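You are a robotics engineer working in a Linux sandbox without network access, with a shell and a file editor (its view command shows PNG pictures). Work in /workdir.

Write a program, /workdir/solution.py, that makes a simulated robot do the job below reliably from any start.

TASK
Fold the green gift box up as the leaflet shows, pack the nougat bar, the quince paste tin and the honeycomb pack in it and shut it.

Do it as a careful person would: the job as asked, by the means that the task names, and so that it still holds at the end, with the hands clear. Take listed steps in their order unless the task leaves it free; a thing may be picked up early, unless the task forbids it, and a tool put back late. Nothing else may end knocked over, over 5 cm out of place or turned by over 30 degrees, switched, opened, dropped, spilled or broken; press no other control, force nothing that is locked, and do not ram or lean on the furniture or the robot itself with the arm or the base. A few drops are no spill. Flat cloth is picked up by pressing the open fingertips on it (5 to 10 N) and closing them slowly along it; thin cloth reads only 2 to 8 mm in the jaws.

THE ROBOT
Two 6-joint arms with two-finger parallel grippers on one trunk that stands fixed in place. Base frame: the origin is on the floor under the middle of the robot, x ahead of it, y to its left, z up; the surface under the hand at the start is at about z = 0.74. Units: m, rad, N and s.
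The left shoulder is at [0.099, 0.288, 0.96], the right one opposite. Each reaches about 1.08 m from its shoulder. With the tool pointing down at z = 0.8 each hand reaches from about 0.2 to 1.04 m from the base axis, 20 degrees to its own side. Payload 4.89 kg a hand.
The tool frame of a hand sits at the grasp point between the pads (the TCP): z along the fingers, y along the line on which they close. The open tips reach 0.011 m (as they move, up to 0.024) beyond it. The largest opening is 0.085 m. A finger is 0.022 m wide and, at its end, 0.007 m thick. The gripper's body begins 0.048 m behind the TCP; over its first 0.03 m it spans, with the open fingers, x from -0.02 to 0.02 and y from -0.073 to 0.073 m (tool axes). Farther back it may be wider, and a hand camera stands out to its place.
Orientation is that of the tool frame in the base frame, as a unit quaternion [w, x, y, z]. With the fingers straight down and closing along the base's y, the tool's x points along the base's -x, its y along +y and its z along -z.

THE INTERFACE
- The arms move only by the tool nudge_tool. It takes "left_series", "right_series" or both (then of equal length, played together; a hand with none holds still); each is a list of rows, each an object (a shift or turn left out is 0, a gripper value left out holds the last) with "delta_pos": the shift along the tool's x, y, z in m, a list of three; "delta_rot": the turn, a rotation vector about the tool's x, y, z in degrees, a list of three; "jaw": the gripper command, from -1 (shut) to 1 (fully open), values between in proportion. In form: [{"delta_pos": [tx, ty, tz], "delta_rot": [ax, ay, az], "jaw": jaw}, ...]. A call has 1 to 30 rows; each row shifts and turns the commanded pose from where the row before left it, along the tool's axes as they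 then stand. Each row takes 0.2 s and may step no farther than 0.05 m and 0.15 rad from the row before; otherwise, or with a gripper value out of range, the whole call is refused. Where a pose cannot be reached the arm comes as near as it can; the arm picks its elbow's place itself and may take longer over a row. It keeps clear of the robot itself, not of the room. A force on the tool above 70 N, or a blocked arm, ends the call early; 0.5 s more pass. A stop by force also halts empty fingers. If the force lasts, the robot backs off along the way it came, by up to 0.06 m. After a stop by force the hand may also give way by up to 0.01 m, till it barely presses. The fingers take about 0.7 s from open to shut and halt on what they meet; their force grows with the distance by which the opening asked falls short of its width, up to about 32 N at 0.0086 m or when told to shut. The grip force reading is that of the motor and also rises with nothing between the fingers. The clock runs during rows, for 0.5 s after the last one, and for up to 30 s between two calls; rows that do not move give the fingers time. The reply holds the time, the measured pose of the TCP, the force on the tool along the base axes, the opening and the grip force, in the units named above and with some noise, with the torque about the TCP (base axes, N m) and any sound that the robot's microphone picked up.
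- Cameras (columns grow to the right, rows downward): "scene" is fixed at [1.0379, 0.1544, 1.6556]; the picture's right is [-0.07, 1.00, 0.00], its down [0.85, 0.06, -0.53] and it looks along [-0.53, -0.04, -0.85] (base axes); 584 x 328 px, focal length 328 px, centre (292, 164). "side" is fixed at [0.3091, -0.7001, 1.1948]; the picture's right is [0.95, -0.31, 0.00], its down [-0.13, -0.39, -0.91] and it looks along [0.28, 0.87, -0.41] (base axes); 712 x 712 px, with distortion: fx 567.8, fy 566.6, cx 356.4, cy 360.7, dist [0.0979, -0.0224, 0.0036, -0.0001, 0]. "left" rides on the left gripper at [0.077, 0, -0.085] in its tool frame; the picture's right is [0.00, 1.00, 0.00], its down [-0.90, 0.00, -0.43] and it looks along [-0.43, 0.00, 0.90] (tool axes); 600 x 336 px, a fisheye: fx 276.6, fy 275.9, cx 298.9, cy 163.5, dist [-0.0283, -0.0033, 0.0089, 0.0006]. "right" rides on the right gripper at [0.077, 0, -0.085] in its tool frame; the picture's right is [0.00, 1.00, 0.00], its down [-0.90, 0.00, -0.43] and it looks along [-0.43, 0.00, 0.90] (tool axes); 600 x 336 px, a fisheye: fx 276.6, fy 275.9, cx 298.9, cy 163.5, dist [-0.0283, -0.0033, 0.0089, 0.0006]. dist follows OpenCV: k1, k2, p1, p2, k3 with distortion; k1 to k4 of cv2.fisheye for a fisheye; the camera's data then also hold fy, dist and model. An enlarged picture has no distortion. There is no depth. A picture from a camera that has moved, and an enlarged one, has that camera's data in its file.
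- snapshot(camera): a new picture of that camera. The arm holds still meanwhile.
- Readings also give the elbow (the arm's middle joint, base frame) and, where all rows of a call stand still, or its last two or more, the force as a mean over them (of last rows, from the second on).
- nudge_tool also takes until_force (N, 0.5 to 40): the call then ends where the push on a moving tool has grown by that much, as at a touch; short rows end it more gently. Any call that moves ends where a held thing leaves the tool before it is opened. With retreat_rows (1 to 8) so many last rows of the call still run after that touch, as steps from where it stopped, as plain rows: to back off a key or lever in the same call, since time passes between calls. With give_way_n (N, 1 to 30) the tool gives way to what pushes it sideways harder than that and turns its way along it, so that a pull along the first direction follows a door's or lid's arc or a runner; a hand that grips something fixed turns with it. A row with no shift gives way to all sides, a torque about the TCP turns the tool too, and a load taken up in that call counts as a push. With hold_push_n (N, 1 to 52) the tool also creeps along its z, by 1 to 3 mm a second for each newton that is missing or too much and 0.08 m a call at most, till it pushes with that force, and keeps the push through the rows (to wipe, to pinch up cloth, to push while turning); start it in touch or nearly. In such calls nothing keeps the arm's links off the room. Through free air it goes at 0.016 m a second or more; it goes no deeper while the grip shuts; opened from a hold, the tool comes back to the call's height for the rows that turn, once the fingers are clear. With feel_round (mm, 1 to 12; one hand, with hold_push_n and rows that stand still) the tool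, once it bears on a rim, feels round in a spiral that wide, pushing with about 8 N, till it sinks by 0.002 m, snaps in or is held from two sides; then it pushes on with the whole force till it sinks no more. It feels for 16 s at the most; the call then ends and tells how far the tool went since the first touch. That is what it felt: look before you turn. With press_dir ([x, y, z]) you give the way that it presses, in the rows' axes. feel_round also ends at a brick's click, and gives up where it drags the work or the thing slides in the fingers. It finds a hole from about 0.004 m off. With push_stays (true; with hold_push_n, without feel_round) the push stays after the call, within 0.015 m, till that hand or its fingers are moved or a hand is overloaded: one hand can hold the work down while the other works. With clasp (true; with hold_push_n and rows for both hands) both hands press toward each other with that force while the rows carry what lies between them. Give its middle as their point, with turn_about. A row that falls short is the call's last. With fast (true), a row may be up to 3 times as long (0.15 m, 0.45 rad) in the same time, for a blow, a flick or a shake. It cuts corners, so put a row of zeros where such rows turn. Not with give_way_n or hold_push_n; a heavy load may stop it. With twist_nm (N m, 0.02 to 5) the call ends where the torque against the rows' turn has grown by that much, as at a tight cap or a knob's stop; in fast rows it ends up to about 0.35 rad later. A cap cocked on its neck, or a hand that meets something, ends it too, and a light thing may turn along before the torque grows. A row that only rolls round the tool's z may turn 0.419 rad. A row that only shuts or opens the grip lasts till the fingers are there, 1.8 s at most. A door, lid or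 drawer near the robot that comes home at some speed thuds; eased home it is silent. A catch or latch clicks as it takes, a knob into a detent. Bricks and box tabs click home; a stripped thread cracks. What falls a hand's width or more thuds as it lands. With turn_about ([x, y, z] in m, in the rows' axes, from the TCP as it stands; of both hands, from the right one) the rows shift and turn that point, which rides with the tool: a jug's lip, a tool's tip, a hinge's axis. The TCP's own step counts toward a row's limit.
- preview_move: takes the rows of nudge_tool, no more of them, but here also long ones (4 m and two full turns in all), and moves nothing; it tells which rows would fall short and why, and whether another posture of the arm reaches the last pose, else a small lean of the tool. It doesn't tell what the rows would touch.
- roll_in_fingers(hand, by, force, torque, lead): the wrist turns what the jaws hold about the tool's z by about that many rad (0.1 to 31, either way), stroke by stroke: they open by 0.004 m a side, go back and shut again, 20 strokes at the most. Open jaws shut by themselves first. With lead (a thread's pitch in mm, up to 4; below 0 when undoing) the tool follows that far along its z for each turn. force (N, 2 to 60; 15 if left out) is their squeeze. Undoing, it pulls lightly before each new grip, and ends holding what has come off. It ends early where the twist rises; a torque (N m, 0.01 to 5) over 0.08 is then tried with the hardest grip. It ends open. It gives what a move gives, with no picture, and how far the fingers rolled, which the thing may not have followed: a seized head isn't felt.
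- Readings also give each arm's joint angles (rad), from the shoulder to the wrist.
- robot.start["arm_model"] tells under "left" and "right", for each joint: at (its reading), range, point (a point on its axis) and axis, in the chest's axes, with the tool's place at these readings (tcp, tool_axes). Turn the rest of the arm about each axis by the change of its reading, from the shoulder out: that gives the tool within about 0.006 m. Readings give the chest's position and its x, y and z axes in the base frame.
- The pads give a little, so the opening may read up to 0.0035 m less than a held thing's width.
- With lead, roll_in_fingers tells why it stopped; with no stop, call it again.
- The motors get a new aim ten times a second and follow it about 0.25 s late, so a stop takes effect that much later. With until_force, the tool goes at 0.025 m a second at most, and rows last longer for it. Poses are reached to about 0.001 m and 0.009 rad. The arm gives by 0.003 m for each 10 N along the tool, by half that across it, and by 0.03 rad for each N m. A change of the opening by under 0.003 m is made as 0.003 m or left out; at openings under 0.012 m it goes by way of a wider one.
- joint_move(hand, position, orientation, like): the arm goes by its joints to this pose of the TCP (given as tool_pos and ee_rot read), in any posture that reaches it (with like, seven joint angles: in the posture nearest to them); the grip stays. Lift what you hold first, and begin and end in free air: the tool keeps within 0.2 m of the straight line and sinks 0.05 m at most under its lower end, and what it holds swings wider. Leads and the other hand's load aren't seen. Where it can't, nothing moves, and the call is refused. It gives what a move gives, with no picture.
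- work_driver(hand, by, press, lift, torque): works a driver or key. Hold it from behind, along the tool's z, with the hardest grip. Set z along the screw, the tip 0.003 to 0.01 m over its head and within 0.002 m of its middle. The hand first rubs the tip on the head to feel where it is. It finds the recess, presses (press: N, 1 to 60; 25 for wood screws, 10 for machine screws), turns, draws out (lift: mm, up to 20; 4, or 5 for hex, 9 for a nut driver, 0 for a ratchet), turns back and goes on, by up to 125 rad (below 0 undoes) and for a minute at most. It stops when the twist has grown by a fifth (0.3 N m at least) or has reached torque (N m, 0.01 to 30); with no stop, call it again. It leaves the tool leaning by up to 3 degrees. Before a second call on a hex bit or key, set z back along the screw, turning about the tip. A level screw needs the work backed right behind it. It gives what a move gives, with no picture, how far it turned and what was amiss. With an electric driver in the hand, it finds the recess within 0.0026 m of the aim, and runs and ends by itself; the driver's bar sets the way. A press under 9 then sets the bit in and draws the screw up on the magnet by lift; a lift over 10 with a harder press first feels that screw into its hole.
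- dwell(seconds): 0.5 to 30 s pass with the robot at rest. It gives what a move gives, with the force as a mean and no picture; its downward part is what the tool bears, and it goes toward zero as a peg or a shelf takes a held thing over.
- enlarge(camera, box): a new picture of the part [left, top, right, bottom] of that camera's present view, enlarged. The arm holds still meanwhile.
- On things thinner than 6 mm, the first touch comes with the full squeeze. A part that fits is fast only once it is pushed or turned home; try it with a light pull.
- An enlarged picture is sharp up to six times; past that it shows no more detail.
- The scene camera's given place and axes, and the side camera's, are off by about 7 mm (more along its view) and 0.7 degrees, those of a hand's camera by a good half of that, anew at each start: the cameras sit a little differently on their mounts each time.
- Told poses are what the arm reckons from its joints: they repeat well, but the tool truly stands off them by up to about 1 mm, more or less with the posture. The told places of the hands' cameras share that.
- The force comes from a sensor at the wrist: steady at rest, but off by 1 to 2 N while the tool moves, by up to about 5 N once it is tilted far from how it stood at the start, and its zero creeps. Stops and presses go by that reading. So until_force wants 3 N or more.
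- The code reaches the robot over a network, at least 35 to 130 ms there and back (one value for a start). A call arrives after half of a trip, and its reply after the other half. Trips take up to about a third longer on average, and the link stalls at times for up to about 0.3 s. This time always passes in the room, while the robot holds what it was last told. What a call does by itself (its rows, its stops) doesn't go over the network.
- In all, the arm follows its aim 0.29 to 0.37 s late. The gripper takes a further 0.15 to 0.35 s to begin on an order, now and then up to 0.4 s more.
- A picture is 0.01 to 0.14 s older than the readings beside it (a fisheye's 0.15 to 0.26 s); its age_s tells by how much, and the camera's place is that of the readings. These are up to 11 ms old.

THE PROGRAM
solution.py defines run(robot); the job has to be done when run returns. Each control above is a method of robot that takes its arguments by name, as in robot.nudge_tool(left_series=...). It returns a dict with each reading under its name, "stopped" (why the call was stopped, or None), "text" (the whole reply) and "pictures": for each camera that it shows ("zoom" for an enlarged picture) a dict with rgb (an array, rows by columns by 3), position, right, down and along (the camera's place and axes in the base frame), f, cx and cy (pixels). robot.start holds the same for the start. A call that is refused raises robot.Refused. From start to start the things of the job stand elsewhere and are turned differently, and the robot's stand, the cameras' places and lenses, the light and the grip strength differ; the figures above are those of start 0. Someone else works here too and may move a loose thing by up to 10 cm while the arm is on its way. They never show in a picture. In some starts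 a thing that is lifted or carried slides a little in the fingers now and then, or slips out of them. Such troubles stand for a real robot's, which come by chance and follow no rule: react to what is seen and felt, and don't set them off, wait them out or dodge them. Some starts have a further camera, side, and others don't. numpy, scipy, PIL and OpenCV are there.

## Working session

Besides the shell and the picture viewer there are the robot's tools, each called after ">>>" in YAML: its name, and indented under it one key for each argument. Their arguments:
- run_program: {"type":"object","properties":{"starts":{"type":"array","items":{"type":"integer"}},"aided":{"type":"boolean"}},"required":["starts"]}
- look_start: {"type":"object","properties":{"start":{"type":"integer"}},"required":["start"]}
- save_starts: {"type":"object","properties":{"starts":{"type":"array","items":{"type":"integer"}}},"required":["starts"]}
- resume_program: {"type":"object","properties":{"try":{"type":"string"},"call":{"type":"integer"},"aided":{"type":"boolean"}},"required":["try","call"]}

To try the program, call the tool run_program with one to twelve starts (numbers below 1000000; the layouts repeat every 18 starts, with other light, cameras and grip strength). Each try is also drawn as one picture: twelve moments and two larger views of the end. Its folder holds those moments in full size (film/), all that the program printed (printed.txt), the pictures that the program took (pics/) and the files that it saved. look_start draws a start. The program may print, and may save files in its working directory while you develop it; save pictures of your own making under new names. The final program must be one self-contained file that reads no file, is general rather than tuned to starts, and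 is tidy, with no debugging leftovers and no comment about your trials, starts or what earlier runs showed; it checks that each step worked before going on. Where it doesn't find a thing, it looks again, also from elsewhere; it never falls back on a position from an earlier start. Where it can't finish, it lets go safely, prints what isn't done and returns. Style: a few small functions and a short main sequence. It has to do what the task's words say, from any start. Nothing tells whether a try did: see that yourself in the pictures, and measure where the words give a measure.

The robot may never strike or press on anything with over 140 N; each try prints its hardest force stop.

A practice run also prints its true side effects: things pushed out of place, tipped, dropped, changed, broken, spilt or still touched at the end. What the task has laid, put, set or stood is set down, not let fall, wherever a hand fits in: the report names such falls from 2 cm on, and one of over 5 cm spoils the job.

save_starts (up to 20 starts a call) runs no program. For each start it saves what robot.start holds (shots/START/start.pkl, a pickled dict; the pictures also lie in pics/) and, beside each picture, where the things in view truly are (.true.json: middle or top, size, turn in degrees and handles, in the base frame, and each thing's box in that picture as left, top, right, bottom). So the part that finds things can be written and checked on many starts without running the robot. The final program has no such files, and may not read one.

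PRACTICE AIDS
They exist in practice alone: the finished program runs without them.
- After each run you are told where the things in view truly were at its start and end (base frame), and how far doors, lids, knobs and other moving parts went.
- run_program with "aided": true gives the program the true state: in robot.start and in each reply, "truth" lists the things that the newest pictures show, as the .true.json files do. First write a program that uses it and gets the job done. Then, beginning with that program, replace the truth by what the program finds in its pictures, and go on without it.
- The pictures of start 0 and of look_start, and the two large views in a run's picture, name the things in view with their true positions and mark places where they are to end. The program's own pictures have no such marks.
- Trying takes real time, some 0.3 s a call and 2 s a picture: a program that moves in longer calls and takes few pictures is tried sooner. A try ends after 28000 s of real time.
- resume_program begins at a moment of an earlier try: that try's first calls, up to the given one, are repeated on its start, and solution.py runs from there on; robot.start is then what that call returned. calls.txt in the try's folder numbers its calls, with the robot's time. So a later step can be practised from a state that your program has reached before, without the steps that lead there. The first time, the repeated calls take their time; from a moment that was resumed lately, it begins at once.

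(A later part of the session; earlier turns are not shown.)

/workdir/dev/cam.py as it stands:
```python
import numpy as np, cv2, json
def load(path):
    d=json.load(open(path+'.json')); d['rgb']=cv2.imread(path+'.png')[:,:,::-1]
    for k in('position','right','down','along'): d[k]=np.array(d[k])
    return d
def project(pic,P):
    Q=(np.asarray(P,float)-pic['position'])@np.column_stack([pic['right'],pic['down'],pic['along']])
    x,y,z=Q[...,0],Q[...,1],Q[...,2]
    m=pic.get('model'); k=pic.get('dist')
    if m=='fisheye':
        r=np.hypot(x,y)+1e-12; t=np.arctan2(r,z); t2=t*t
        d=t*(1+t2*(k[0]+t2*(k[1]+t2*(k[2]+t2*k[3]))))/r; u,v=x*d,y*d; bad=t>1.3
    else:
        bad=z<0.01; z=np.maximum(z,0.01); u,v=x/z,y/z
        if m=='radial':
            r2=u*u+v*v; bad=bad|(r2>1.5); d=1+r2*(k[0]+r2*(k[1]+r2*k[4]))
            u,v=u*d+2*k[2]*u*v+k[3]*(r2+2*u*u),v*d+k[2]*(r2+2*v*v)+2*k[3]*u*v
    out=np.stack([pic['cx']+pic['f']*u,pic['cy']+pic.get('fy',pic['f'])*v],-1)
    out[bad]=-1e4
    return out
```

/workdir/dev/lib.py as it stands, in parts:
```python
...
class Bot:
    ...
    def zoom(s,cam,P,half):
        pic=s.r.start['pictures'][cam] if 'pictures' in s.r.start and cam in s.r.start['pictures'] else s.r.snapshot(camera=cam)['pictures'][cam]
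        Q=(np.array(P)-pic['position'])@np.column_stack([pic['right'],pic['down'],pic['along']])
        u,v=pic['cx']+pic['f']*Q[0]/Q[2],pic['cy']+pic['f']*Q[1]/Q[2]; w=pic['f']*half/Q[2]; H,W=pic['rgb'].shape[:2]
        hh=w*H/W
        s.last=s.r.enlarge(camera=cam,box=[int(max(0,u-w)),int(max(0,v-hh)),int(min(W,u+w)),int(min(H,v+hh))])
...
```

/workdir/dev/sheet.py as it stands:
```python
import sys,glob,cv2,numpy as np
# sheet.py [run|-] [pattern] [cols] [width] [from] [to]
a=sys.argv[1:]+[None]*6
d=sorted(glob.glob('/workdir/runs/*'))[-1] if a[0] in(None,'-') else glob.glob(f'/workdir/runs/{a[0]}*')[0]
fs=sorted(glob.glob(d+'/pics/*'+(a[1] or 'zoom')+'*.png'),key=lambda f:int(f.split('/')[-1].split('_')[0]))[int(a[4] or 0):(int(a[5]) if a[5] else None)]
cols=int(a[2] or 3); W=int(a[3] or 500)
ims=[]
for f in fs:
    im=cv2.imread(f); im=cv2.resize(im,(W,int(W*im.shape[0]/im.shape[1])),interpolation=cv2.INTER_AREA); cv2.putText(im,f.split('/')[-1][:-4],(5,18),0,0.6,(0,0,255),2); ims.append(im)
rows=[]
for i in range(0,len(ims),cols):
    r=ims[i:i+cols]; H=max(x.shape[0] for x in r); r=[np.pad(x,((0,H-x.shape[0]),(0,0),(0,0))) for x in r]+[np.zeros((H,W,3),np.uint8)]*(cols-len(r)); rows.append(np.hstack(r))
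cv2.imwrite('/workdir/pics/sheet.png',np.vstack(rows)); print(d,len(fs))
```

>>> run_program:
  starts: [0,11]
  aided: true

```text
start 0: the program ran to its end; ended at 33 s after 23 calls; force stops 0; side effects: gift box is still touched; picture: runs/007_start0/film.png
truly, at the start (base frame, m): green gift box middle [0.45, 0.082, 0.741], turned -84.0 degrees; nougat bar middle [0.539, -0.22, 0.749], turned 166.0 degrees; green gift box inside top [0.454, 0.083, 0.743], turned -84.0 degrees; quince paste tin middle [0.46, 0.486, 0.749], turned -146.0 degrees; honeycomb pack middle [0.398, 0.383, 0.749], turned -177.0 degrees; green gift box right back ear middle [0.561, -0.042, 0.741], turned to 0.0 degrees (shut 90.0, open 0.0); green gift box right outer wall middle [0.465, -0.058, 0.741], turned to 0.0 degrees (shut 90.0, open 0.0); green gift box right wall top middle [0.468, -0.094, 0.741], turned to 0.0 degrees (shut 90.0, open 0.0); green gift box right lid wing middle [0.66, -0.018, 0.741], turned to 0.0 degrees (shut 90.0, open 0.0); green gift box right inner wall middle [0.472, -0.129, 0.741], turned to 0.0 degrees (shut 90.0, open 0.0); green gift box back wall middle [0.549, 0.092, 0.741], turned to -0.0 degrees (shut 90.0, open 0.0); green gift box lid middle [0.646, 0.102, 0.741], turned to -0.0 degrees (shut 90.0, open 0.0); green gift box right front ear middle [0.367, -0.062, 0.741], turned to -0.0 degrees (shut 90.0, open 0.0); green gift box left lid wing middle [0.635, 0.223, 0.741], turned to 0.0 degrees (shut 90.0, open 0.0); green gift box left back ear middle [0.534, 0.226, 0.741], turned to 0.0 degrees (shut 90.0, open 0.0); green gift box left inner wall middle [0.429, 0.293, 0.741], turned to 0.0 degrees (shut 90.0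, open 0.0)
truly, at the end (base frame, m): green gift box middle [0.446, 0.081, 0.741], turned -83.0 degrees; nougat bar middle [0.539, -0.22, 0.749], turned 166.0 degrees; green gift box inside top [0.45, 0.081, 0.743], turned -83.0 degrees; quince paste tin middle [0.46, 0.486, 0.749], turned -146.0 degrees; honeycomb pack middle [0.398, 0.383, 0.749], turned -177.0 degrees; green gift box front wall middle [0.348, 0.069, 0.742], turned to 0.2 degrees (shut 90.0, open 0.0); green gift box back wall middle [0.545, 0.092, 0.742], turned to 0.0 degrees (shut 90.0, open 0.0); green gift box left outer wall middle [0.429, 0.22, 0.742], turned to 0.1 degrees (shut 90.0, open 0.0); green gift box right front ear middle [0.366, -0.065, 0.742], turned to 0.0 degrees (shut 90.0, open 0.0); green gift box left back ear middle [0.527, 0.226, 0.742], turned to 0.1 degrees (shut 90.0, open 0.0); green gift box left wall top middle [0.425, 0.256, 0.742], turned to -0.0 degrees (shut 90.0, open 0.0); green gift box right outer wall middle [0.463, -0.059, 0.742], turned to 0.0 degrees (shut 90.0, open 0.0); green gift box left front ear middle [0.333, 0.203, 0.742], turned to -0.0 degrees (shut 90.0, open 0.0); green gift box lid middle [0.641, 0.104, 0.742], turned to -0.0 degrees (shut 90.0, open 0.0); green gift box right back ear middle [0.56, -0.042, 0.742], turned to 0.0 degrees (shut 90.0, open 0.0); green gift box left inner wall middle [0.421, 0.291, 0.742], turned to -0.0 degrees (shut 90.0, open 0.0)
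truly, parts that move: green gift box right back ear turns from 90 (shut) to 0 (open) degrees: 0 at the start, 0 to 0 on the way, 0 at the end; green gift box right outer wall turns from 90 (shut) to 0 (open) degrees: 0 at the start, 0 to 0 on the way, 0 at the end; green gift box right wall top turns from 90 (shut) to 0 (open) degrees: 0 at the start, 0 to 0 on the way, 0 at the end; green gift box right lid wing turns from 90 (shut) to 0 (open) degrees: 0 at the start, 0 to 0 on the way, 0 at the end; green gift box right inner wall turns from 90 (shut) to 0 (open) degrees: 0 at the start, 0 to 0 on the way, 0 at the end; green gift box back wall turns from 90 (shut) to 0 (open) degrees: -0 at the start, -0 to 0.1 on the way, 0 at the end; green gift box lid turns from 90 (shut) to 0 (open) degrees: -0 at the start, -0 to -0 on the way, -0 at the end; green gift box right front ear turns from 90 (shut) to 0 (open) degrees: -0 at the start, -0 to -0 on the way, 0 at the end
 left p [0.4604 0.083  0.754 ] err [ 0.4548 -0.0453  3.8   ] rerr [-0.12  0.11 -0.16] F [-2.2, 0.8, 10.6] w 0.0856 t 6.3
[-2.19  0.8  10.31]
pressed |  | box [0.45, 0.082, 0.741] -84.0 0 n 16
 left p [0.4505 0.0813 0.7538] err [ 2.489  -0.4909  3.6   ] rerr [-0.22 -0.13 -0.16] F [3.1, 1.0, 8.3] w 0.0856 t 9.3
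drag [3.2  0.82 8.65] |  | box [0.441, 0.081, 0.741] -84.0 0 n 16
 |  | box [0.441, 0.081, 0.741] -84.0 0 n 16
 left p [0.4495 0.0817 0.7537] err [ 1.489  -0.0909  3.5   ] rerr [-0.12 -0.11  0.61] F [0.2, -0.1, 8.9] w 0.0861 t 11.1
twist [ 0.32 -0.2   8.91] [0.05, 0.02, 0.25] |  | box [0.441, 0.081, 0.741] -84.0 0 n 16
 left p [0.4666 0.1133 0.7559] err [ 0.5266 -0.5006 10.343 ] rerr [ 0.01 -0.51  0.01] F [-9.4, 1.7, 28.7] w 0.0856 t 16.4
cmd 60 Fn -0.07 Fr -0.54 |  | box [0.446, 0.081, 0.741] -83.0 0 n 16
cmd 150 Fn -1.28 Fr -0.82 |  | box [0.446, 0.081, 0.741] -83.0 0 n 16
cmd 70 Fn 1.34 Fr 0.26 |  | box [0.446, 0.081, 0.741] -83.0 0 n 16
cmd 110 Fn -0.17 Fr -0.28 |  | box [0.446, 0.081, 0.741] -83.0 0 n 16
cmd 130 Fn -0.84 Fr -0.57 |  | box [0.446, 0.081, 0.741] -83.0 0 n 16
cmd 150 Fn -0.98 Fr -0.90 |  | box [0.446, 0.081, 0.741] -83.0 0 n 16
cmd 168 Fn -8.64 Fr -13.22 |  | box [0.446, 0.081, 0.741] -83.0 0 n 16
 |  | box [0.446, 0.081, 0.741] -83.0 0 n 16
cmd 80 Fn 1.18 Fr -0.31 |  | box [0.446, 0.081, 0.741] -83.0 0 n 16

start 11: the program ran to its end; ended at 31 s after 25 calls; force stops 0; side effects: gift box is still touched; picture: runs/007_start11/film.png
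truly, at the start (base frame, m): green gift box middle [0.626, -0.046, 0.741], turned -93.0 degrees; nougat bar middle [0.827, -0.458, 0.749], turned 80.0 degrees; green gift box inside top [0.63, -0.046, 0.743], turned -93.0 degrees; quince paste tin middle [0.624, 0.261, 0.749], turned -112.0 degrees; honeycomb pack middle [0.767, 0.214, 0.749], turned -3.0 degrees; green gift box left inner wall middle [0.636, 0.166, 0.741], turned to 0.0 degrees (shut 90.0, open 0.0); green gift box left wall top middle [0.635, 0.131, 0.741], turned to 0.0 degrees (shut 90.0, open 0.0); green gift box left outer wall middle [0.633, 0.095, 0.741], turned to 0.0 degrees (shut 90.0, open 0.0); green gift box right inner wall middle [0.616, -0.258, 0.741], turned to 0.0 degrees (shut 90.0, open 0.0); green gift box left front ear middle [0.535, 0.093, 0.741], turned to -0.0 degrees (shut 90.0, open 0.0); green gift box right wall top middle [0.618, -0.223, 0.741], turned to 0.0 degrees (shut 90.0, open 0.0); green gift box left back ear middle [0.73, 0.084, 0.741], turned to 0.0 degrees (shut 90.0, open 0.0); green gift box right front ear middle [0.522, -0.176, 0.741], turned to -0.0 degrees (shut 90.0, open 0.0); green gift box right outer wall middle [0.619, -0.187, 0.741], turned to 0.0 degrees (shut 90.0, open 0.0); green gift box right back ear middle [0.717, -0.185, 0.741], turned to 0.0 degrees (shut 90.0, open 0.0); green gift box left lid wing middle [0.83, 0.066, 0.741], turned to 0.0 degrees (shut 90.0, open 0.0)
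truly, at the end (base frame, m): green gift box middle [0.626, -0.042, 0.741], turned -93.0 degrees; nougat bar middle [0.827, -0.458, 0.749], turned 80.0 degrees; green gift box inside top [0.63, -0.042, 0.743], turned -93.0 degrees; quince paste tin middle [0.624, 0.261, 0.749], turned -112.0 degrees; honeycomb pack middle [0.767, 0.214, 0.749], turned -3.0 degrees; green gift box tuck flap middle [0.916, -0.057, 0.741], turned to 0.0 degrees (shut 90.0, open 0.0); green gift box back wall middle [0.725, -0.047, 0.741], turned to -0.0 degrees (shut 90.0, open 0.0); green gift box front wall middle [0.527, -0.037, 0.742], turned to 0.0 degrees (shut 90.0, open 0.0); green gift box right lid wing middle [0.817, -0.174, 0.742], turned to 0.0 degrees (shut 90.0, open 0.0); green gift box lid middle [0.822, -0.052, 0.741], turned to 0.0 degrees (shut 90.0, open 0.0); green gift box left outer wall middle [0.633, 0.099, 0.742], turned to 0.0 degrees (shut 90.0, open 0.0); green gift box right outer wall middle [0.619, -0.183, 0.742], turned to 0.0 degrees (shut 90.0, open 0.0); green gift box left back ear middle [0.731, 0.087, 0.742], turned to 0.0 degrees (shut 90.0, open 0.0); green gift box left front ear middle [0.535, 0.098, 0.742], turned to 0.0 degrees (shut 90.0, open 0.0); green gift box left wall top middle [0.635, 0.134, 0.742], turned to 0.0 degrees (shut 90.0, open 0.0); green gift box right back ear middle [0.717, -0.182, 0.742], turned to 0.0 degrees (shut 90.0, open 0.0)
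truly, parts that move: green gift box left inner wall turns from 90 (shut) to 0 (open) degrees: 0 at the start, 0 to 0 on the way, 0 at the end; green gift box left wall top turns from 90 (shut) to 0 (open) degrees: 0 at the start, 0 to 0 on the way, 0 at the end; green gift box left outer wall turns from 90 (shut) to 0 (open) degrees: 0 at the start, 0 to 0 on the way, 0 at the end; green gift box right inner wall turns from 90 (shut) to 0 (open) degrees: 0 at the start, 0 to 0 on the way, 0 at the end; green gift box left front ear turns from 90 (shut) to 0 (open) degrees: -0 at the start, -0 to -0 on the way, 0 at the end; green gift box right wall top turns from 90 (shut) to 0 (open) degrees: 0 at the start, 0 to 0 on the way, 0 at the end; green gift box left back ear turns from 90 (shut) to 0 (open) degrees: 0 at the start, 0 to 0 on the way, 0 at the end; green gift box right front ear turns from 90 (shut) to 0 (open) degrees: -0 at the start, -0 to -0 on the way, 0 at the end
 left p [ 0.6268 -0.0326  0.7557] err [0.1005 0.0537 8.143 ] rerr [ 0.13 -0.02 -0.27] F [-4.7, 1.1, 19.8] w 0.0856 t 4.7
 right p [ 0.6142 -0.2583  0.7625] err [-0.6306  0.8249  0.    ] rerr [-0.05  0.18 -0.1 ] F [-0.4, 0.0, -0.5] w 0.0852 t 6.1
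edge at [-0.0008 -0.2512  0.0017]
edge at [   0.     -242.1431    1.7055]
in [-0.205   0.0894 -1.2   ] |  | box [0.627, -0.043, 0.741] -93.0 0 n 16
 |  | box [0.627, -0.043, 0.741] -93.0 0 n 16
lift 3 [ 0.2154 -0.2891 -2.2   ] |  | box [0.627, -0.043, 0.742] -93.0 0 n 16
lift 8 [ 0.0209 -0.3995 -1.7   ] |  | box [0.627, -0.043, 0.742] -93.0 0 n 16
lift 15 [-0.6781 -0.4361 -1.2   ] |  | box [0.627, -0.043, 0.742] -93.0 0 n 16
lift 25 [-1.0723 -0.5569 -1.2   ] |  | box [0.627, -0.043, 0.741] -93.0 0 n 16
under [-1.1774 -0.4623 -0.9   ] |  | box [0.627, -0.043, 0.741] -93.0 0 n 16
up [ -0.2603 -12.2304  13.5   ] |  | box [0.627, -0.042, 0.741] -93.0 0 n 16
 |  | box [0.627, -0.042, 0.741] -93.0 0 n 16
free [ 0.3153 -0.2839 -1.3   ] |  | box [0.627, -0.042, 0.741] -93.0 0 n 16
edge at [271.4855 -40.       4.1465]
in [ 1.7029 -0.0109  0.6   ] |  | box [0.626, -0.042, 0.742] -93.0 0 n 16
 |  | box [0.626, -0.042, 0.742] -93.0 0 n 16
lift 2 [ 1.1774  0.4623 -1.5   ] |  | box [0.626, -0.042, 0.742] -93.0 0 n 16
lift 6 [ 1.4665  0.6777 -1.1   ] |  | box [0.626, -0.042, 0.741] -93.0 0 n 16
lift 15 [ 1.2878  0.2678 -1.7   ] |  | box [0.626, -0.042, 0.742] -93.0 0 n 16
```

```bash
cd /workdir; for d in $(ls -d runs/* | tail -2); do ls -l --time-style=full-iso $d/solution.py $d/printed.txt $d/film.png | cut -c30-; cut -c1-200 $d/printed.txt; done
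```

```text
971 1970-01-01 00:00:00.000000000 +0000 runs/007_start0/film.png
354 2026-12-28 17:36:14.964903402 +0000 runs/007_start0/printed.txt
811 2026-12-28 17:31:25.929334868 +0000 runs/007_start0/solution.py
 left p [0.4604 0.083  0.754 ] err [ 0.4548 -0.0453  3.8   ] rerr [-0.12  0.11 -0.16] F [-2.2, 0.8, 10.6] w 0.0856 t 6.3
[-2.19  0.8  10.31]
pressed |  | box [0.45, 0.082, 0.741] -84.0 0 n 16
 left p [0.4505 0.0813 0.7538] err [ 2.489  -0.4909  3.6   ] rerr [-0.22 -0.13 -0.16] F [3.1, 1.0, 8.3] w 0.0856 t 9.3
drag [3.2  0.82 8.65] |  | box [0.441, 0.081, 0.741] -84.0 0 n 16
 |  | box [0.441, 0.081, 0.741] -84.0 0 n 16
 left p [0.4495 0.0817 0.7537] err [ 1.489  -0.0909  3.5   ] rerr [-0.12 -0.11  0.61] F [0.2, -0.1, 8.9] w 0.0861 t 11.1
twist [ 0.32 -0.2   8.91] [0.05, 0.02, 0.25] |  | box [0.441, 0.081, 0.741] -84.0 0 n 16
 left p [0.4666 0.1133 0.7559] err [ 0.5266 -0.5006 10.343 ] rerr [ 0.01 -0.51  0.01] F [-9.4, 1.7, 28.7] w 0.0856 t 16.4
cmd 60 Fn -0.07 Fr -0.54 |  | box [0.446, 0.081, 0.741] -83.0 0 n 16
cmd 150 Fn -1.28 Fr -0.82 |  | box [0.446, 0.081, 0.741] -83.0 0 n 16
cmd 70 Fn 1.34 Fr 0.26 |  | box [0.446, 0.081, 0.741] -83.0 0 n 16
cmd 110 Fn -0.17 Fr -0.28 |  | box [0.446, 0.081, 0.741] -83.0 0 n 16
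cmd 130 Fn -0.84 Fr -0.57 |  | box [0.446, 0.081, 0.741] -83.0 0 n 16
cmd 150 Fn -0.98 Fr -0.90 |  | box [0.446, 0.081, 0.741] -83.0 0 n 16
cmd 168 Fn -8.64 Fr -13.22 |  | box [0.446, 0.081, 0.741] -83.0 0 n 16
 |  | box [0.446, 0.081, 0.741] -83.0 0 n 16
cmd 80 Fn 1.18 Fr -0.31 |  | box [0.446, 0.081, 0.741] -83.0 0 n 16
122 1970-01-01 00:00:00.000000000 +0000 runs/007_start11/film.png
422 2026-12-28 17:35:40.957635559 +0000 runs/007_start11/printed.txt
811 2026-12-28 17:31:26.045653581 +0000 runs/007_start11/solution.py
 left p [ 0.6268 -0.0326  0.7557] err [0.1005 0.0537 8.143 ] rerr [ 0.13 -0.02 -0.27] F [-4.7, 1.1, 19.8] w 0.0856 t 4.7
 right p [ 0.6142 -0.2583  0.7625] err [-0.6306  0.8249  0.    ] rerr [-0.05  0.18 -0.1 ] F [-0.4, 0.0, -0.5] w 0.0852 t 6.1
edge at [-0.0008 -0.2512  0.0017]
edge at [   0.     -242.1431    1.7055]
in [-0.205   0.0894 -1.2   ] |  | box [0.627, -0.043, 0.741] -93.0 0 n 16
 |  | box [0.627, -0.043, 0.741] -93.0 0 n 16
lift 3 [ 0.2154 -0.2891 -2.2   ] |  | box [0.627, -0.043, 0.742] -93.0 0 n 16
lift 8 [ 0.0209 -0.3995 -1.7   ] |  | box [0.627, -0.043, 0.742] -93.0 0 n 16
lift 15 [-0.6781 -0.4361 -1.2   ] |  | box [0.627, -0.043, 0.742] -93.0 0 n 16
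lift 25 [-1.0723 -0.5569 -1.2   ] |  | box [0.627, -0.043, 0.741] -93.0 0 n 16
under [-1.1774 -0.4623 -0.9   ] |  | box [0.627, -0.043, 0.741] -93.0 0 n 16
up [ -0.2603 -12.2304  13.5   ] |  | box [0.627, -0.042, 0.741] -93.0 0 n 16
 |  | box [0.627, -0.042, 0.741] -93.0 0 n 16
free [ 0.3153 -0.2839 -1.3   ] |  | box [0.627, -0.042, 0.741] -93.0 0 n 16
edge at [271.4855 -40.       4.1465]
in [ 1.7029 -0.0109  0.6   ] |  | box [0.626, -0.042, 0.742] -93.0 0 n 16
 |  | box [0.626, -0.042, 0.742] -93.0 0 n 16
lift 2 [ 1.1774  0.4623 -1.5   ] |  | box [0.626, -0.042, 0.742] -93.0 0 n 16
lift 6 [ 1.4665  0.6777 -1.1   ] |  | box [0.626, -0.042, 0.741] -93.0 0 n 16
lift 15 [ 1.2878  0.2678 -1.7   ] |  | box [0.626, -0.042, 0.742] -93.0 0 n 16
```

```bash
cd /workdir; python3 dev/sheet.py 007_start0 zoom 2 712; cp pics/sheet.png pics/sheet2.png;  python3 dev/sheet.py 007_start11 zoom 2 600
```

```text
/workdir/runs/007_start0 4
/workdir/runs/007_start11 2
```

View /workdir/pics/sheet2.png

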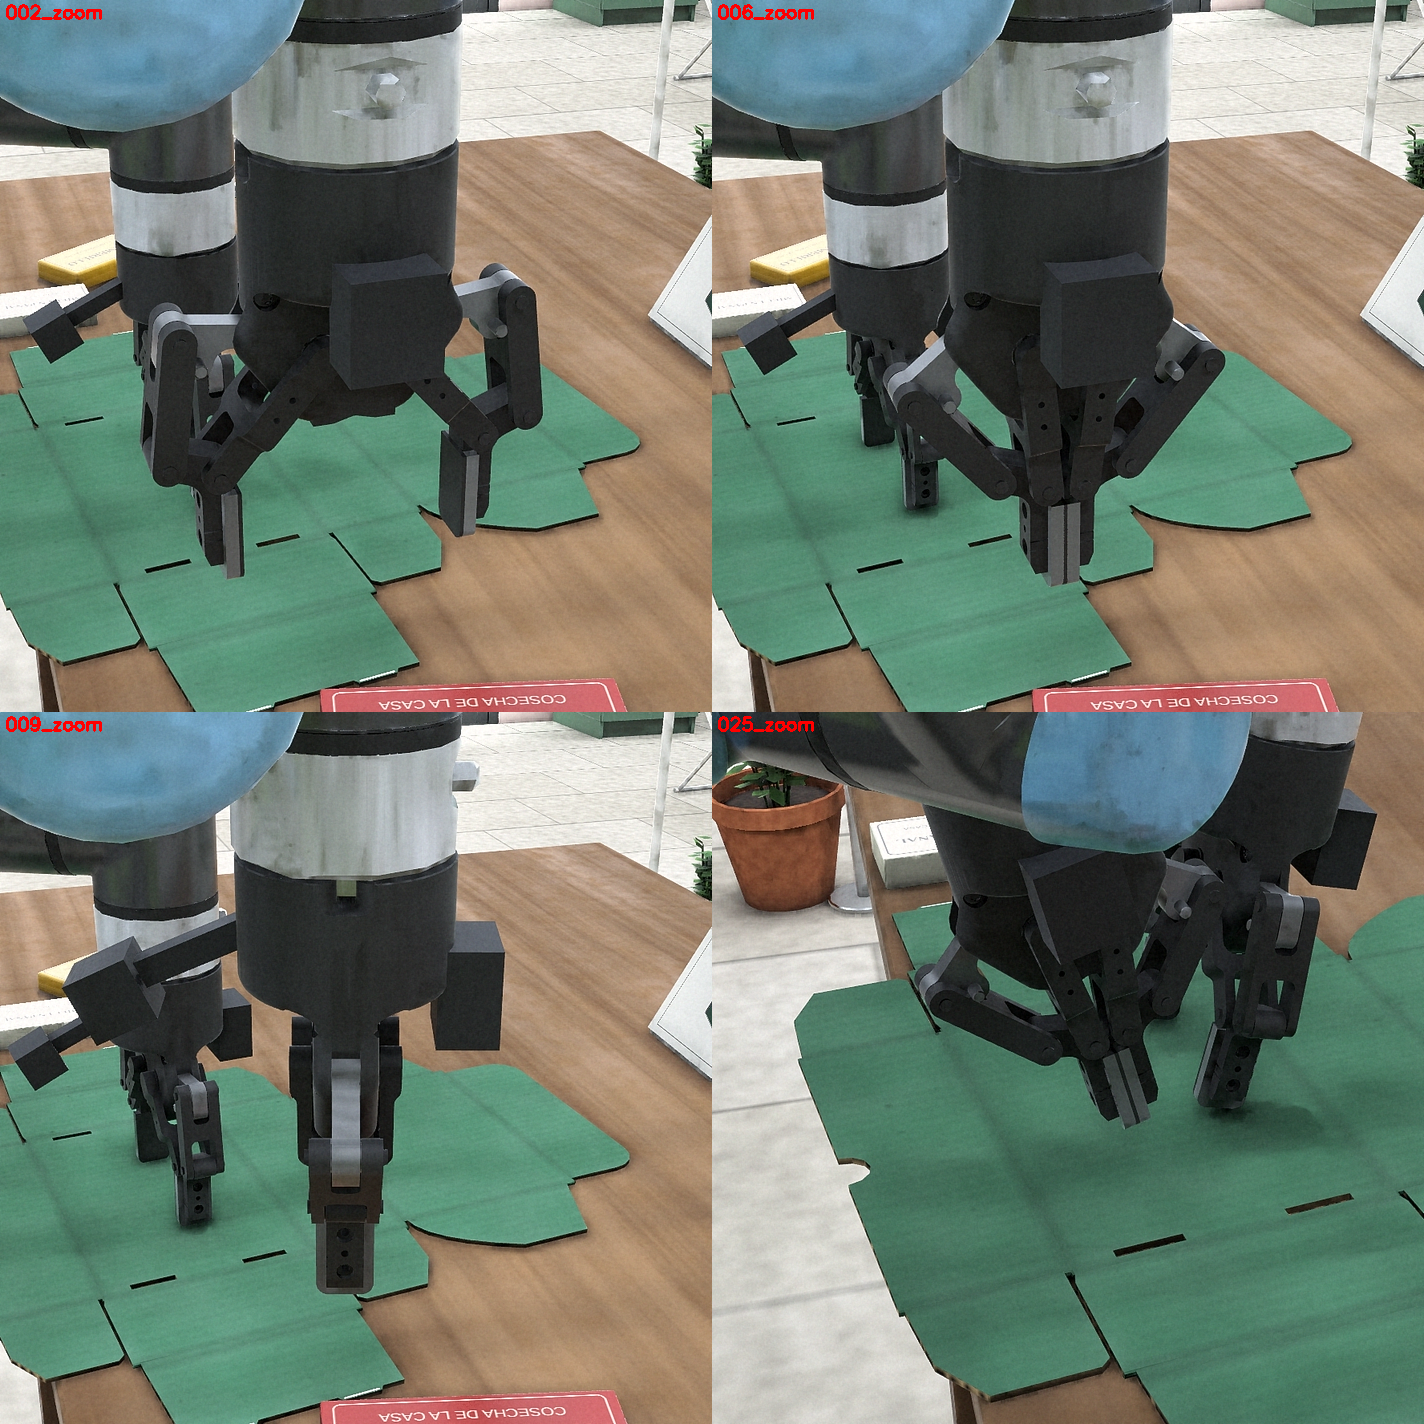

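View /workdir/pics/sheet.png

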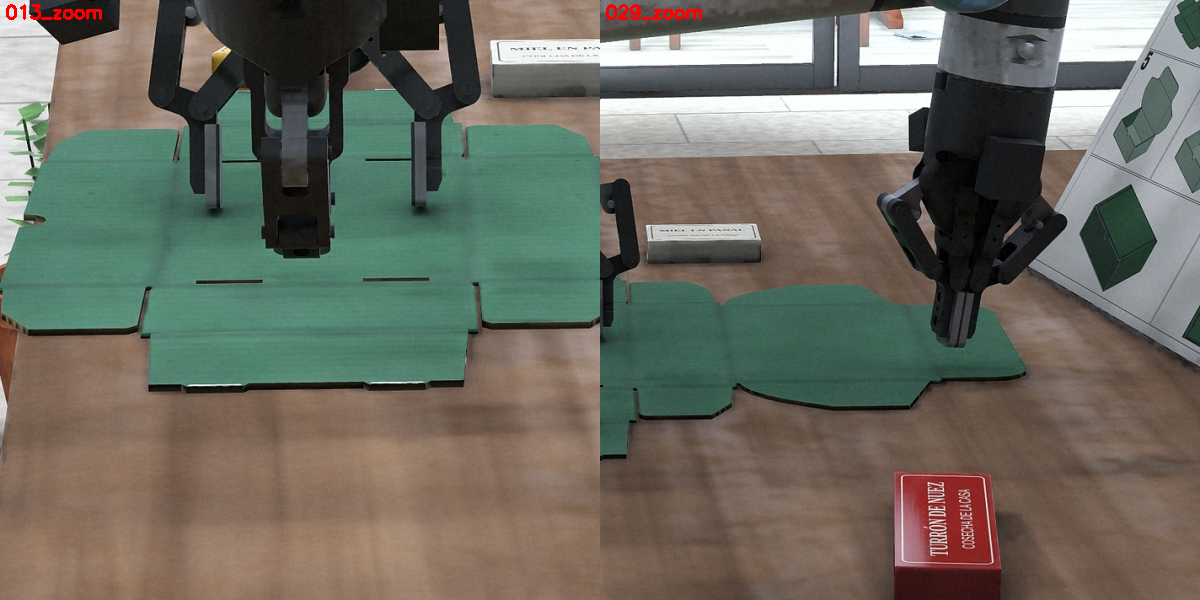

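```bash
cd /workdir; cat > /tmp/o2.py <<'E'
import sys,pickle; sys.path.insert(0,'dev')
from cam import *
S=0.25
xs=np.arange(200,1400,1/S)/1000; ys=np.arange(-750,750,1/S)/1000
P=np.stack(np.broadcast_arrays(xs[::-1,None],ys[None,::-1],0.741),-1)
ims=[]
for s in range(18):
    d=pickle.load(open(f'shots/{s}/start.pkl','rb')); pic=d['pictures']['scene']
    uv=project(pic,P).astype(np.float32)-0.5
    im=cv2.remap(np.ascontiguousarray(pic['rgb'][:,:,::-1]),uv[...,0],uv[...,1],cv2.INTER_LINEAR)
    for x in range(300,1400,100):
        i=int((1400-x)*S); cv2.line(im,(0,i),(400 if x%200==0 else 20,i),(0,0,255),1); cv2.putText(im,str(x),(2,i),0,0.3,(255,0,0))
    cv2.line(im,(187,0),(187,300),(0,0,255),1); cv2.putText(im,str(s),(330,20),0,0.7,(0,0,255),2); ims.append(im)
ims+=[ims[0]*0]*2
cv2.imwrite('pics/orth.png',np.vstack([np.hstack(ims[i:i+5]) for i in range(0,20,5)]))
E
python3 /tmp/o2.py
for g in osmesa egl; do MUJOCO_GL=$g timeout 20 python3 -c "
import mujoco
m=mujoco.MjModel.from_xml_string('<mujoco><worldbody><geom size=\"1\"/></worldbody></mujoco>'); r=mujoco.Renderer(m,100,100); r.update_scene(mujoco.MjData(m)); print('$g ok',r.render().shape)" 2>&1 | tail -1; done; which gcc cc g++
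```

```text
AttributeError: 'NoneType' object has no attribute 'glGetError'
AttributeError: 'NoneType' object has no attribute 'eglQueryString'which: no gcc in (/usr/local/sbin:/usr/local/bin:/usr/sbin:/usr/bin:/sbin:/bin)
which: no cc in (/usr/local/sbin:/usr/local/bin:/usr/sbin:/usr/bin:/sbin:/bin)
which: no g++ in (/usr/local/sbin:/usr/local/bin:/usr/sbin:/usr/bin:/sbin:/bin)
```

View /workdir/pics/orth.png

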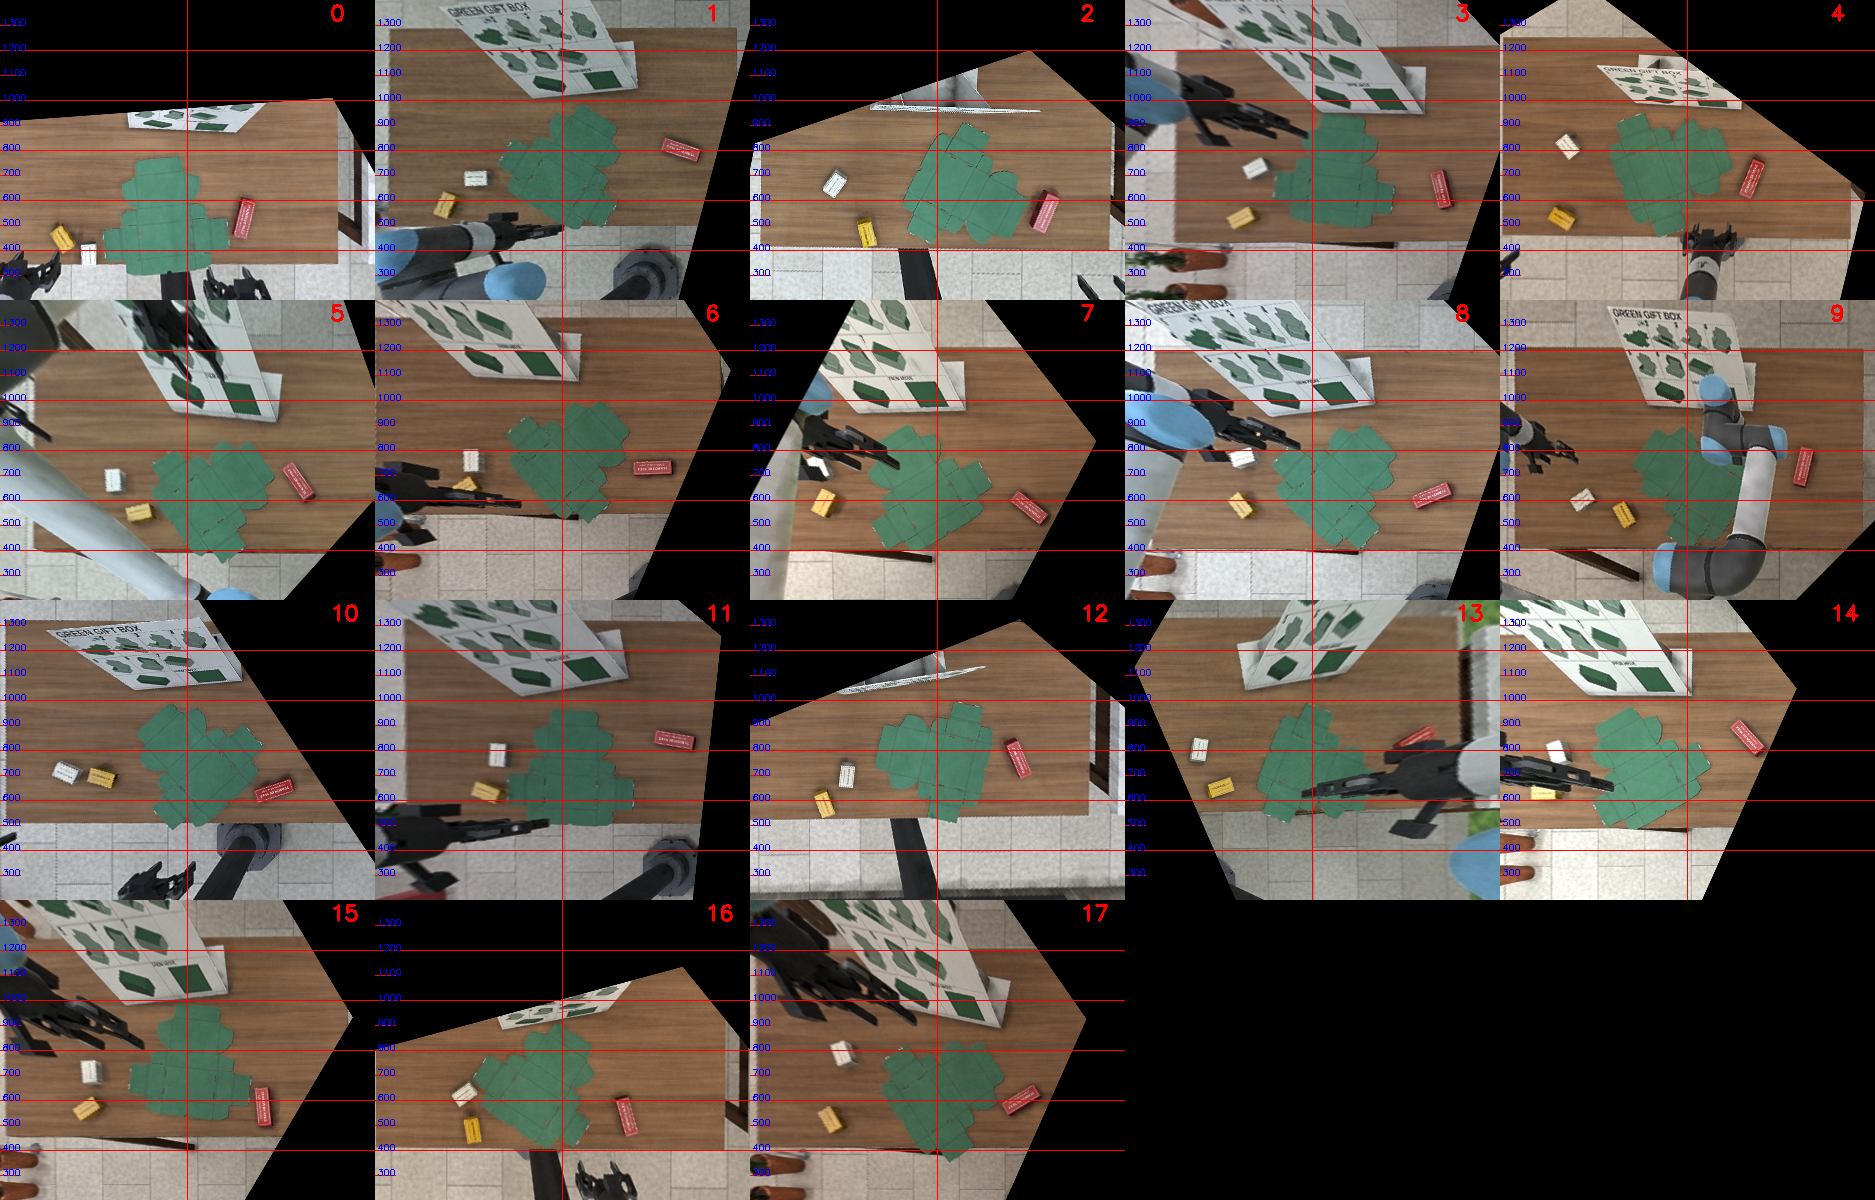

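```bash
cd /workdir; ls; ls dev runs; cat dev/lib.py; cat dev/mk.sh dev/last.sh
```

```text
__pycache__
dev
pics
runs
shots
solution.py
start0
dev:
cam.py
e1.py
e2.py
e3.py
e4.py
last.sh
lib.py
mk.sh
sheet.py

runs:
002_start0
003_start0
004_start0
005_start0
006_start0
007_start0
007_start11
import numpy as np, pickle, json
from scipy.spatial.transform import Rotation as Rot, Slerp
np.set_printoptions(precision=4,suppress=True,linewidth=200)
def q2R(q): return Rot.from_quat([q[1],q[2],q[3],q[0]]).as_matrix()
def unit(v): v=np.array(v,float); return v/np.linalg.norm(v)
def frame(z,y):
    z=unit(z); y=np.array(y,float); y=unit(y-z*(y@z)); return np.column_stack([np.cross(y,z),y,z])
def rot(axis,deg): return Rot.from_rotvec(unit(axis)*np.radians(deg)).as_matrix()
DOWN=frame([0,0,-1],[0,1,0])
class Bot:
    def __init__(s,robot):
        s.r=robot; s.last=robot.start; s.cmd={}; s.n=0
        for h in('left','right'): s.sync(h)
    def meas(s,h): return np.array(s.last[h+'_tool_pos']),q2R(s.last[h+'_ee_rot'])
    def sync(s,h): s.cmd[h]=s.meas(h)
    def interp(s,a,b,n):
        rv=Rot.from_matrix(a[1].T@b[1]).as_rotvec()
        return [(a[0]+(b[0]-a[0])*k/n,a[1]@Rot.from_rotvec(rv*k/n).as_matrix()) for k in range(1,n+1)]
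    def nrows(s,a,b,step,ang):
        return int(max(1,np.ceil(np.linalg.norm(b[0]-a[0])/step),np.ceil(Rot.from_matrix(a[1].T@b[1]).magnitude()/ang)))
    def play(s,paths,jaw={},**kw):
        n=max(len(p) for p in paths.values())
        for i in range(0,n,30):
            a={}
            for h,p in paths.items():
                p=list(p)+[p[-1]]*(n-len(p)); cur=s.cmd[h]; rows=[]
                for q in p[i:i+30]:
                    row={'delta_pos':(cur[1].T@(q[0]-cur[0])).tolist(),'delta_rot':np.degrees(Rot.from_matrix(cur[1].T@q[1]).as_rotvec()).tolist()}
                    if h in jaw: row['jaw']=jaw[h]
                    rows.append(row); cur=q
                a[h+'_series']=rows; s.cmd[h]=cur
            s.last=s.r.nudge_tool(**a,**kw); s.n+=1
            if s.last['stopped']:
                print('STOP',s.last['stopped'])
                for h in paths: s.sync(h)
                break
        return s.last
    def go(s,step=0.04,ang=0.14,jaw={},hold=0,kw={},**t):
        t={h:(np.array(v[0],float),v[1]) for h,v in t.items()}
        n=max(s.nrows(s.cmd[h],t[h],step,ang) for h in t)
        return s.play({h:s.interp(s.cmd[h],t[h],n)+[t[h]]*hold for h in t},jaw,**kw)
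    def show(s,h,tag=''):
        p,R=s.meas(h); c=s.cmd[h]
        print(tag,h,'p',p,'err',(p-c[0])*1000,'rerr',np.degrees(Rot.from_matrix(R@c[1].T).as_rotvec()).round(2),'F',s.last[h+'_force'],'w',s.last[h+'_width'],'t',s.last['t'])
    def touch(s,h,d,dist,force=3,step=0.004):
        p,R=s.cmd[h]; d=unit(d)
        n=s.nrows((p,R),(p+d*dist,R),step,1)
        rows=[{'delta_pos':(R.T@d*dist/n).tolist()}]*n
        s.last=s.r.nudge_tool(**{h+'_series':rows},until_force=force)
        if s.last['stopped']:
            s.cmd[h]=(p+d*((s.meas(h)[0]-p)@d),R); return True
        s.cmd[h]=(p+d*dist,R); return False
    def F(s,h,t=0.6):
        s.last=s.r.dwell(seconds=t); return np.array(s.last[h+'_mean force'])
    def truth(s): return {t['name'].replace('green gift box ','').replace('green gift box','box'):t for t in s.last.get('truth',[])}
    def ang(s,tag='',cam=None):
        if cam: s.last=s.r.snapshot(camera=cam)
        T=s.truth()
        ab=lambda n:''.join(w[0] for w in n.split()).upper() if ' ' in n else n
        print(tag,'|',' '.join(f"{ab(n)}={t['now']:.0f}" for n,t in sorted(T.items()) if 'now' in t and abs(t['now'])>0.6),'| box',*( [T['box'][k] for k in('centre','yaw','tilt')] if 'box' in T else []),'n',len(T))
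        return T
    def zoom(s,cam,P,half):
        pic=s.r.start['pictures'][cam] if 'pictures' in s.r.start and cam in s.r.start['pictures'] else s.r.snapshot(camera=cam)['pictures'][cam]
        Q=(np.array(P)-pic['position'])@np.column_stack([pic['right'],pic['down'],pic['along']])
        u,v=pic['cx']+pic['f']*Q[0]/Q[2],pic['cy']+pic['f']*Q[1]/Q[2]; w=pic['f']*half/Q[2]; H,W=pic['rgb'].shape[:2]
        hh=w*H/W
        s.last=s.r.enlarge(camera=cam,box=[int(max(0,u-w)),int(max(0,v-hh)),int(min(W,u+w)),int(min(H,v+hh))])
TIP=0.0235
class Box:
    def __init__(s,c,yaw): s.c=np.array([c[0],c[1],0.74]); s.R=rot([0,0,1],yaw)
    def p(s,*v): return s.c+s.R@np.array(v,float).reshape(3)/1000
    def tool(s,tip,z,y):
        R=s.R@frame(z,y); return (s.p(tip)-R[:,2]*TIP,R)
def sd(a): return np.sin(np.radians(a))
def cd(a): return np.cos(np.radians(a))
def push2d(th,phi,L,s,half=6.0):
    """tip centre (out, up) from the hinge, for a flap at th and a finger lying at phi"""
    e=lambda a:np.array([cd(a),sd(a)]); n=lambda a:np.array([-sd(a),cd(a)])
    E=L*e(th)-1.5*n(th)
    return E-s*e(max(th,phi))-half*n(phi) if th<=phi else E-s*e(th)-half*n(phi)
def MF(b,h): return np.array(b.last.get(h+'_mean force',b.last[h+'_force']))
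def pt(B,P,z,y,off):
    R=B.R@frame(z,y); return (B.p(P)-R@(np.array(off)/1000),R)
#!/bin/bash
cd /workdir; cat "$@" > solution.py
#!/bin/bash
d=$(ls -d /workdir/runs/* | tail -1); echo $d; cut -c1-${1:-220} $d/printed.txt
```

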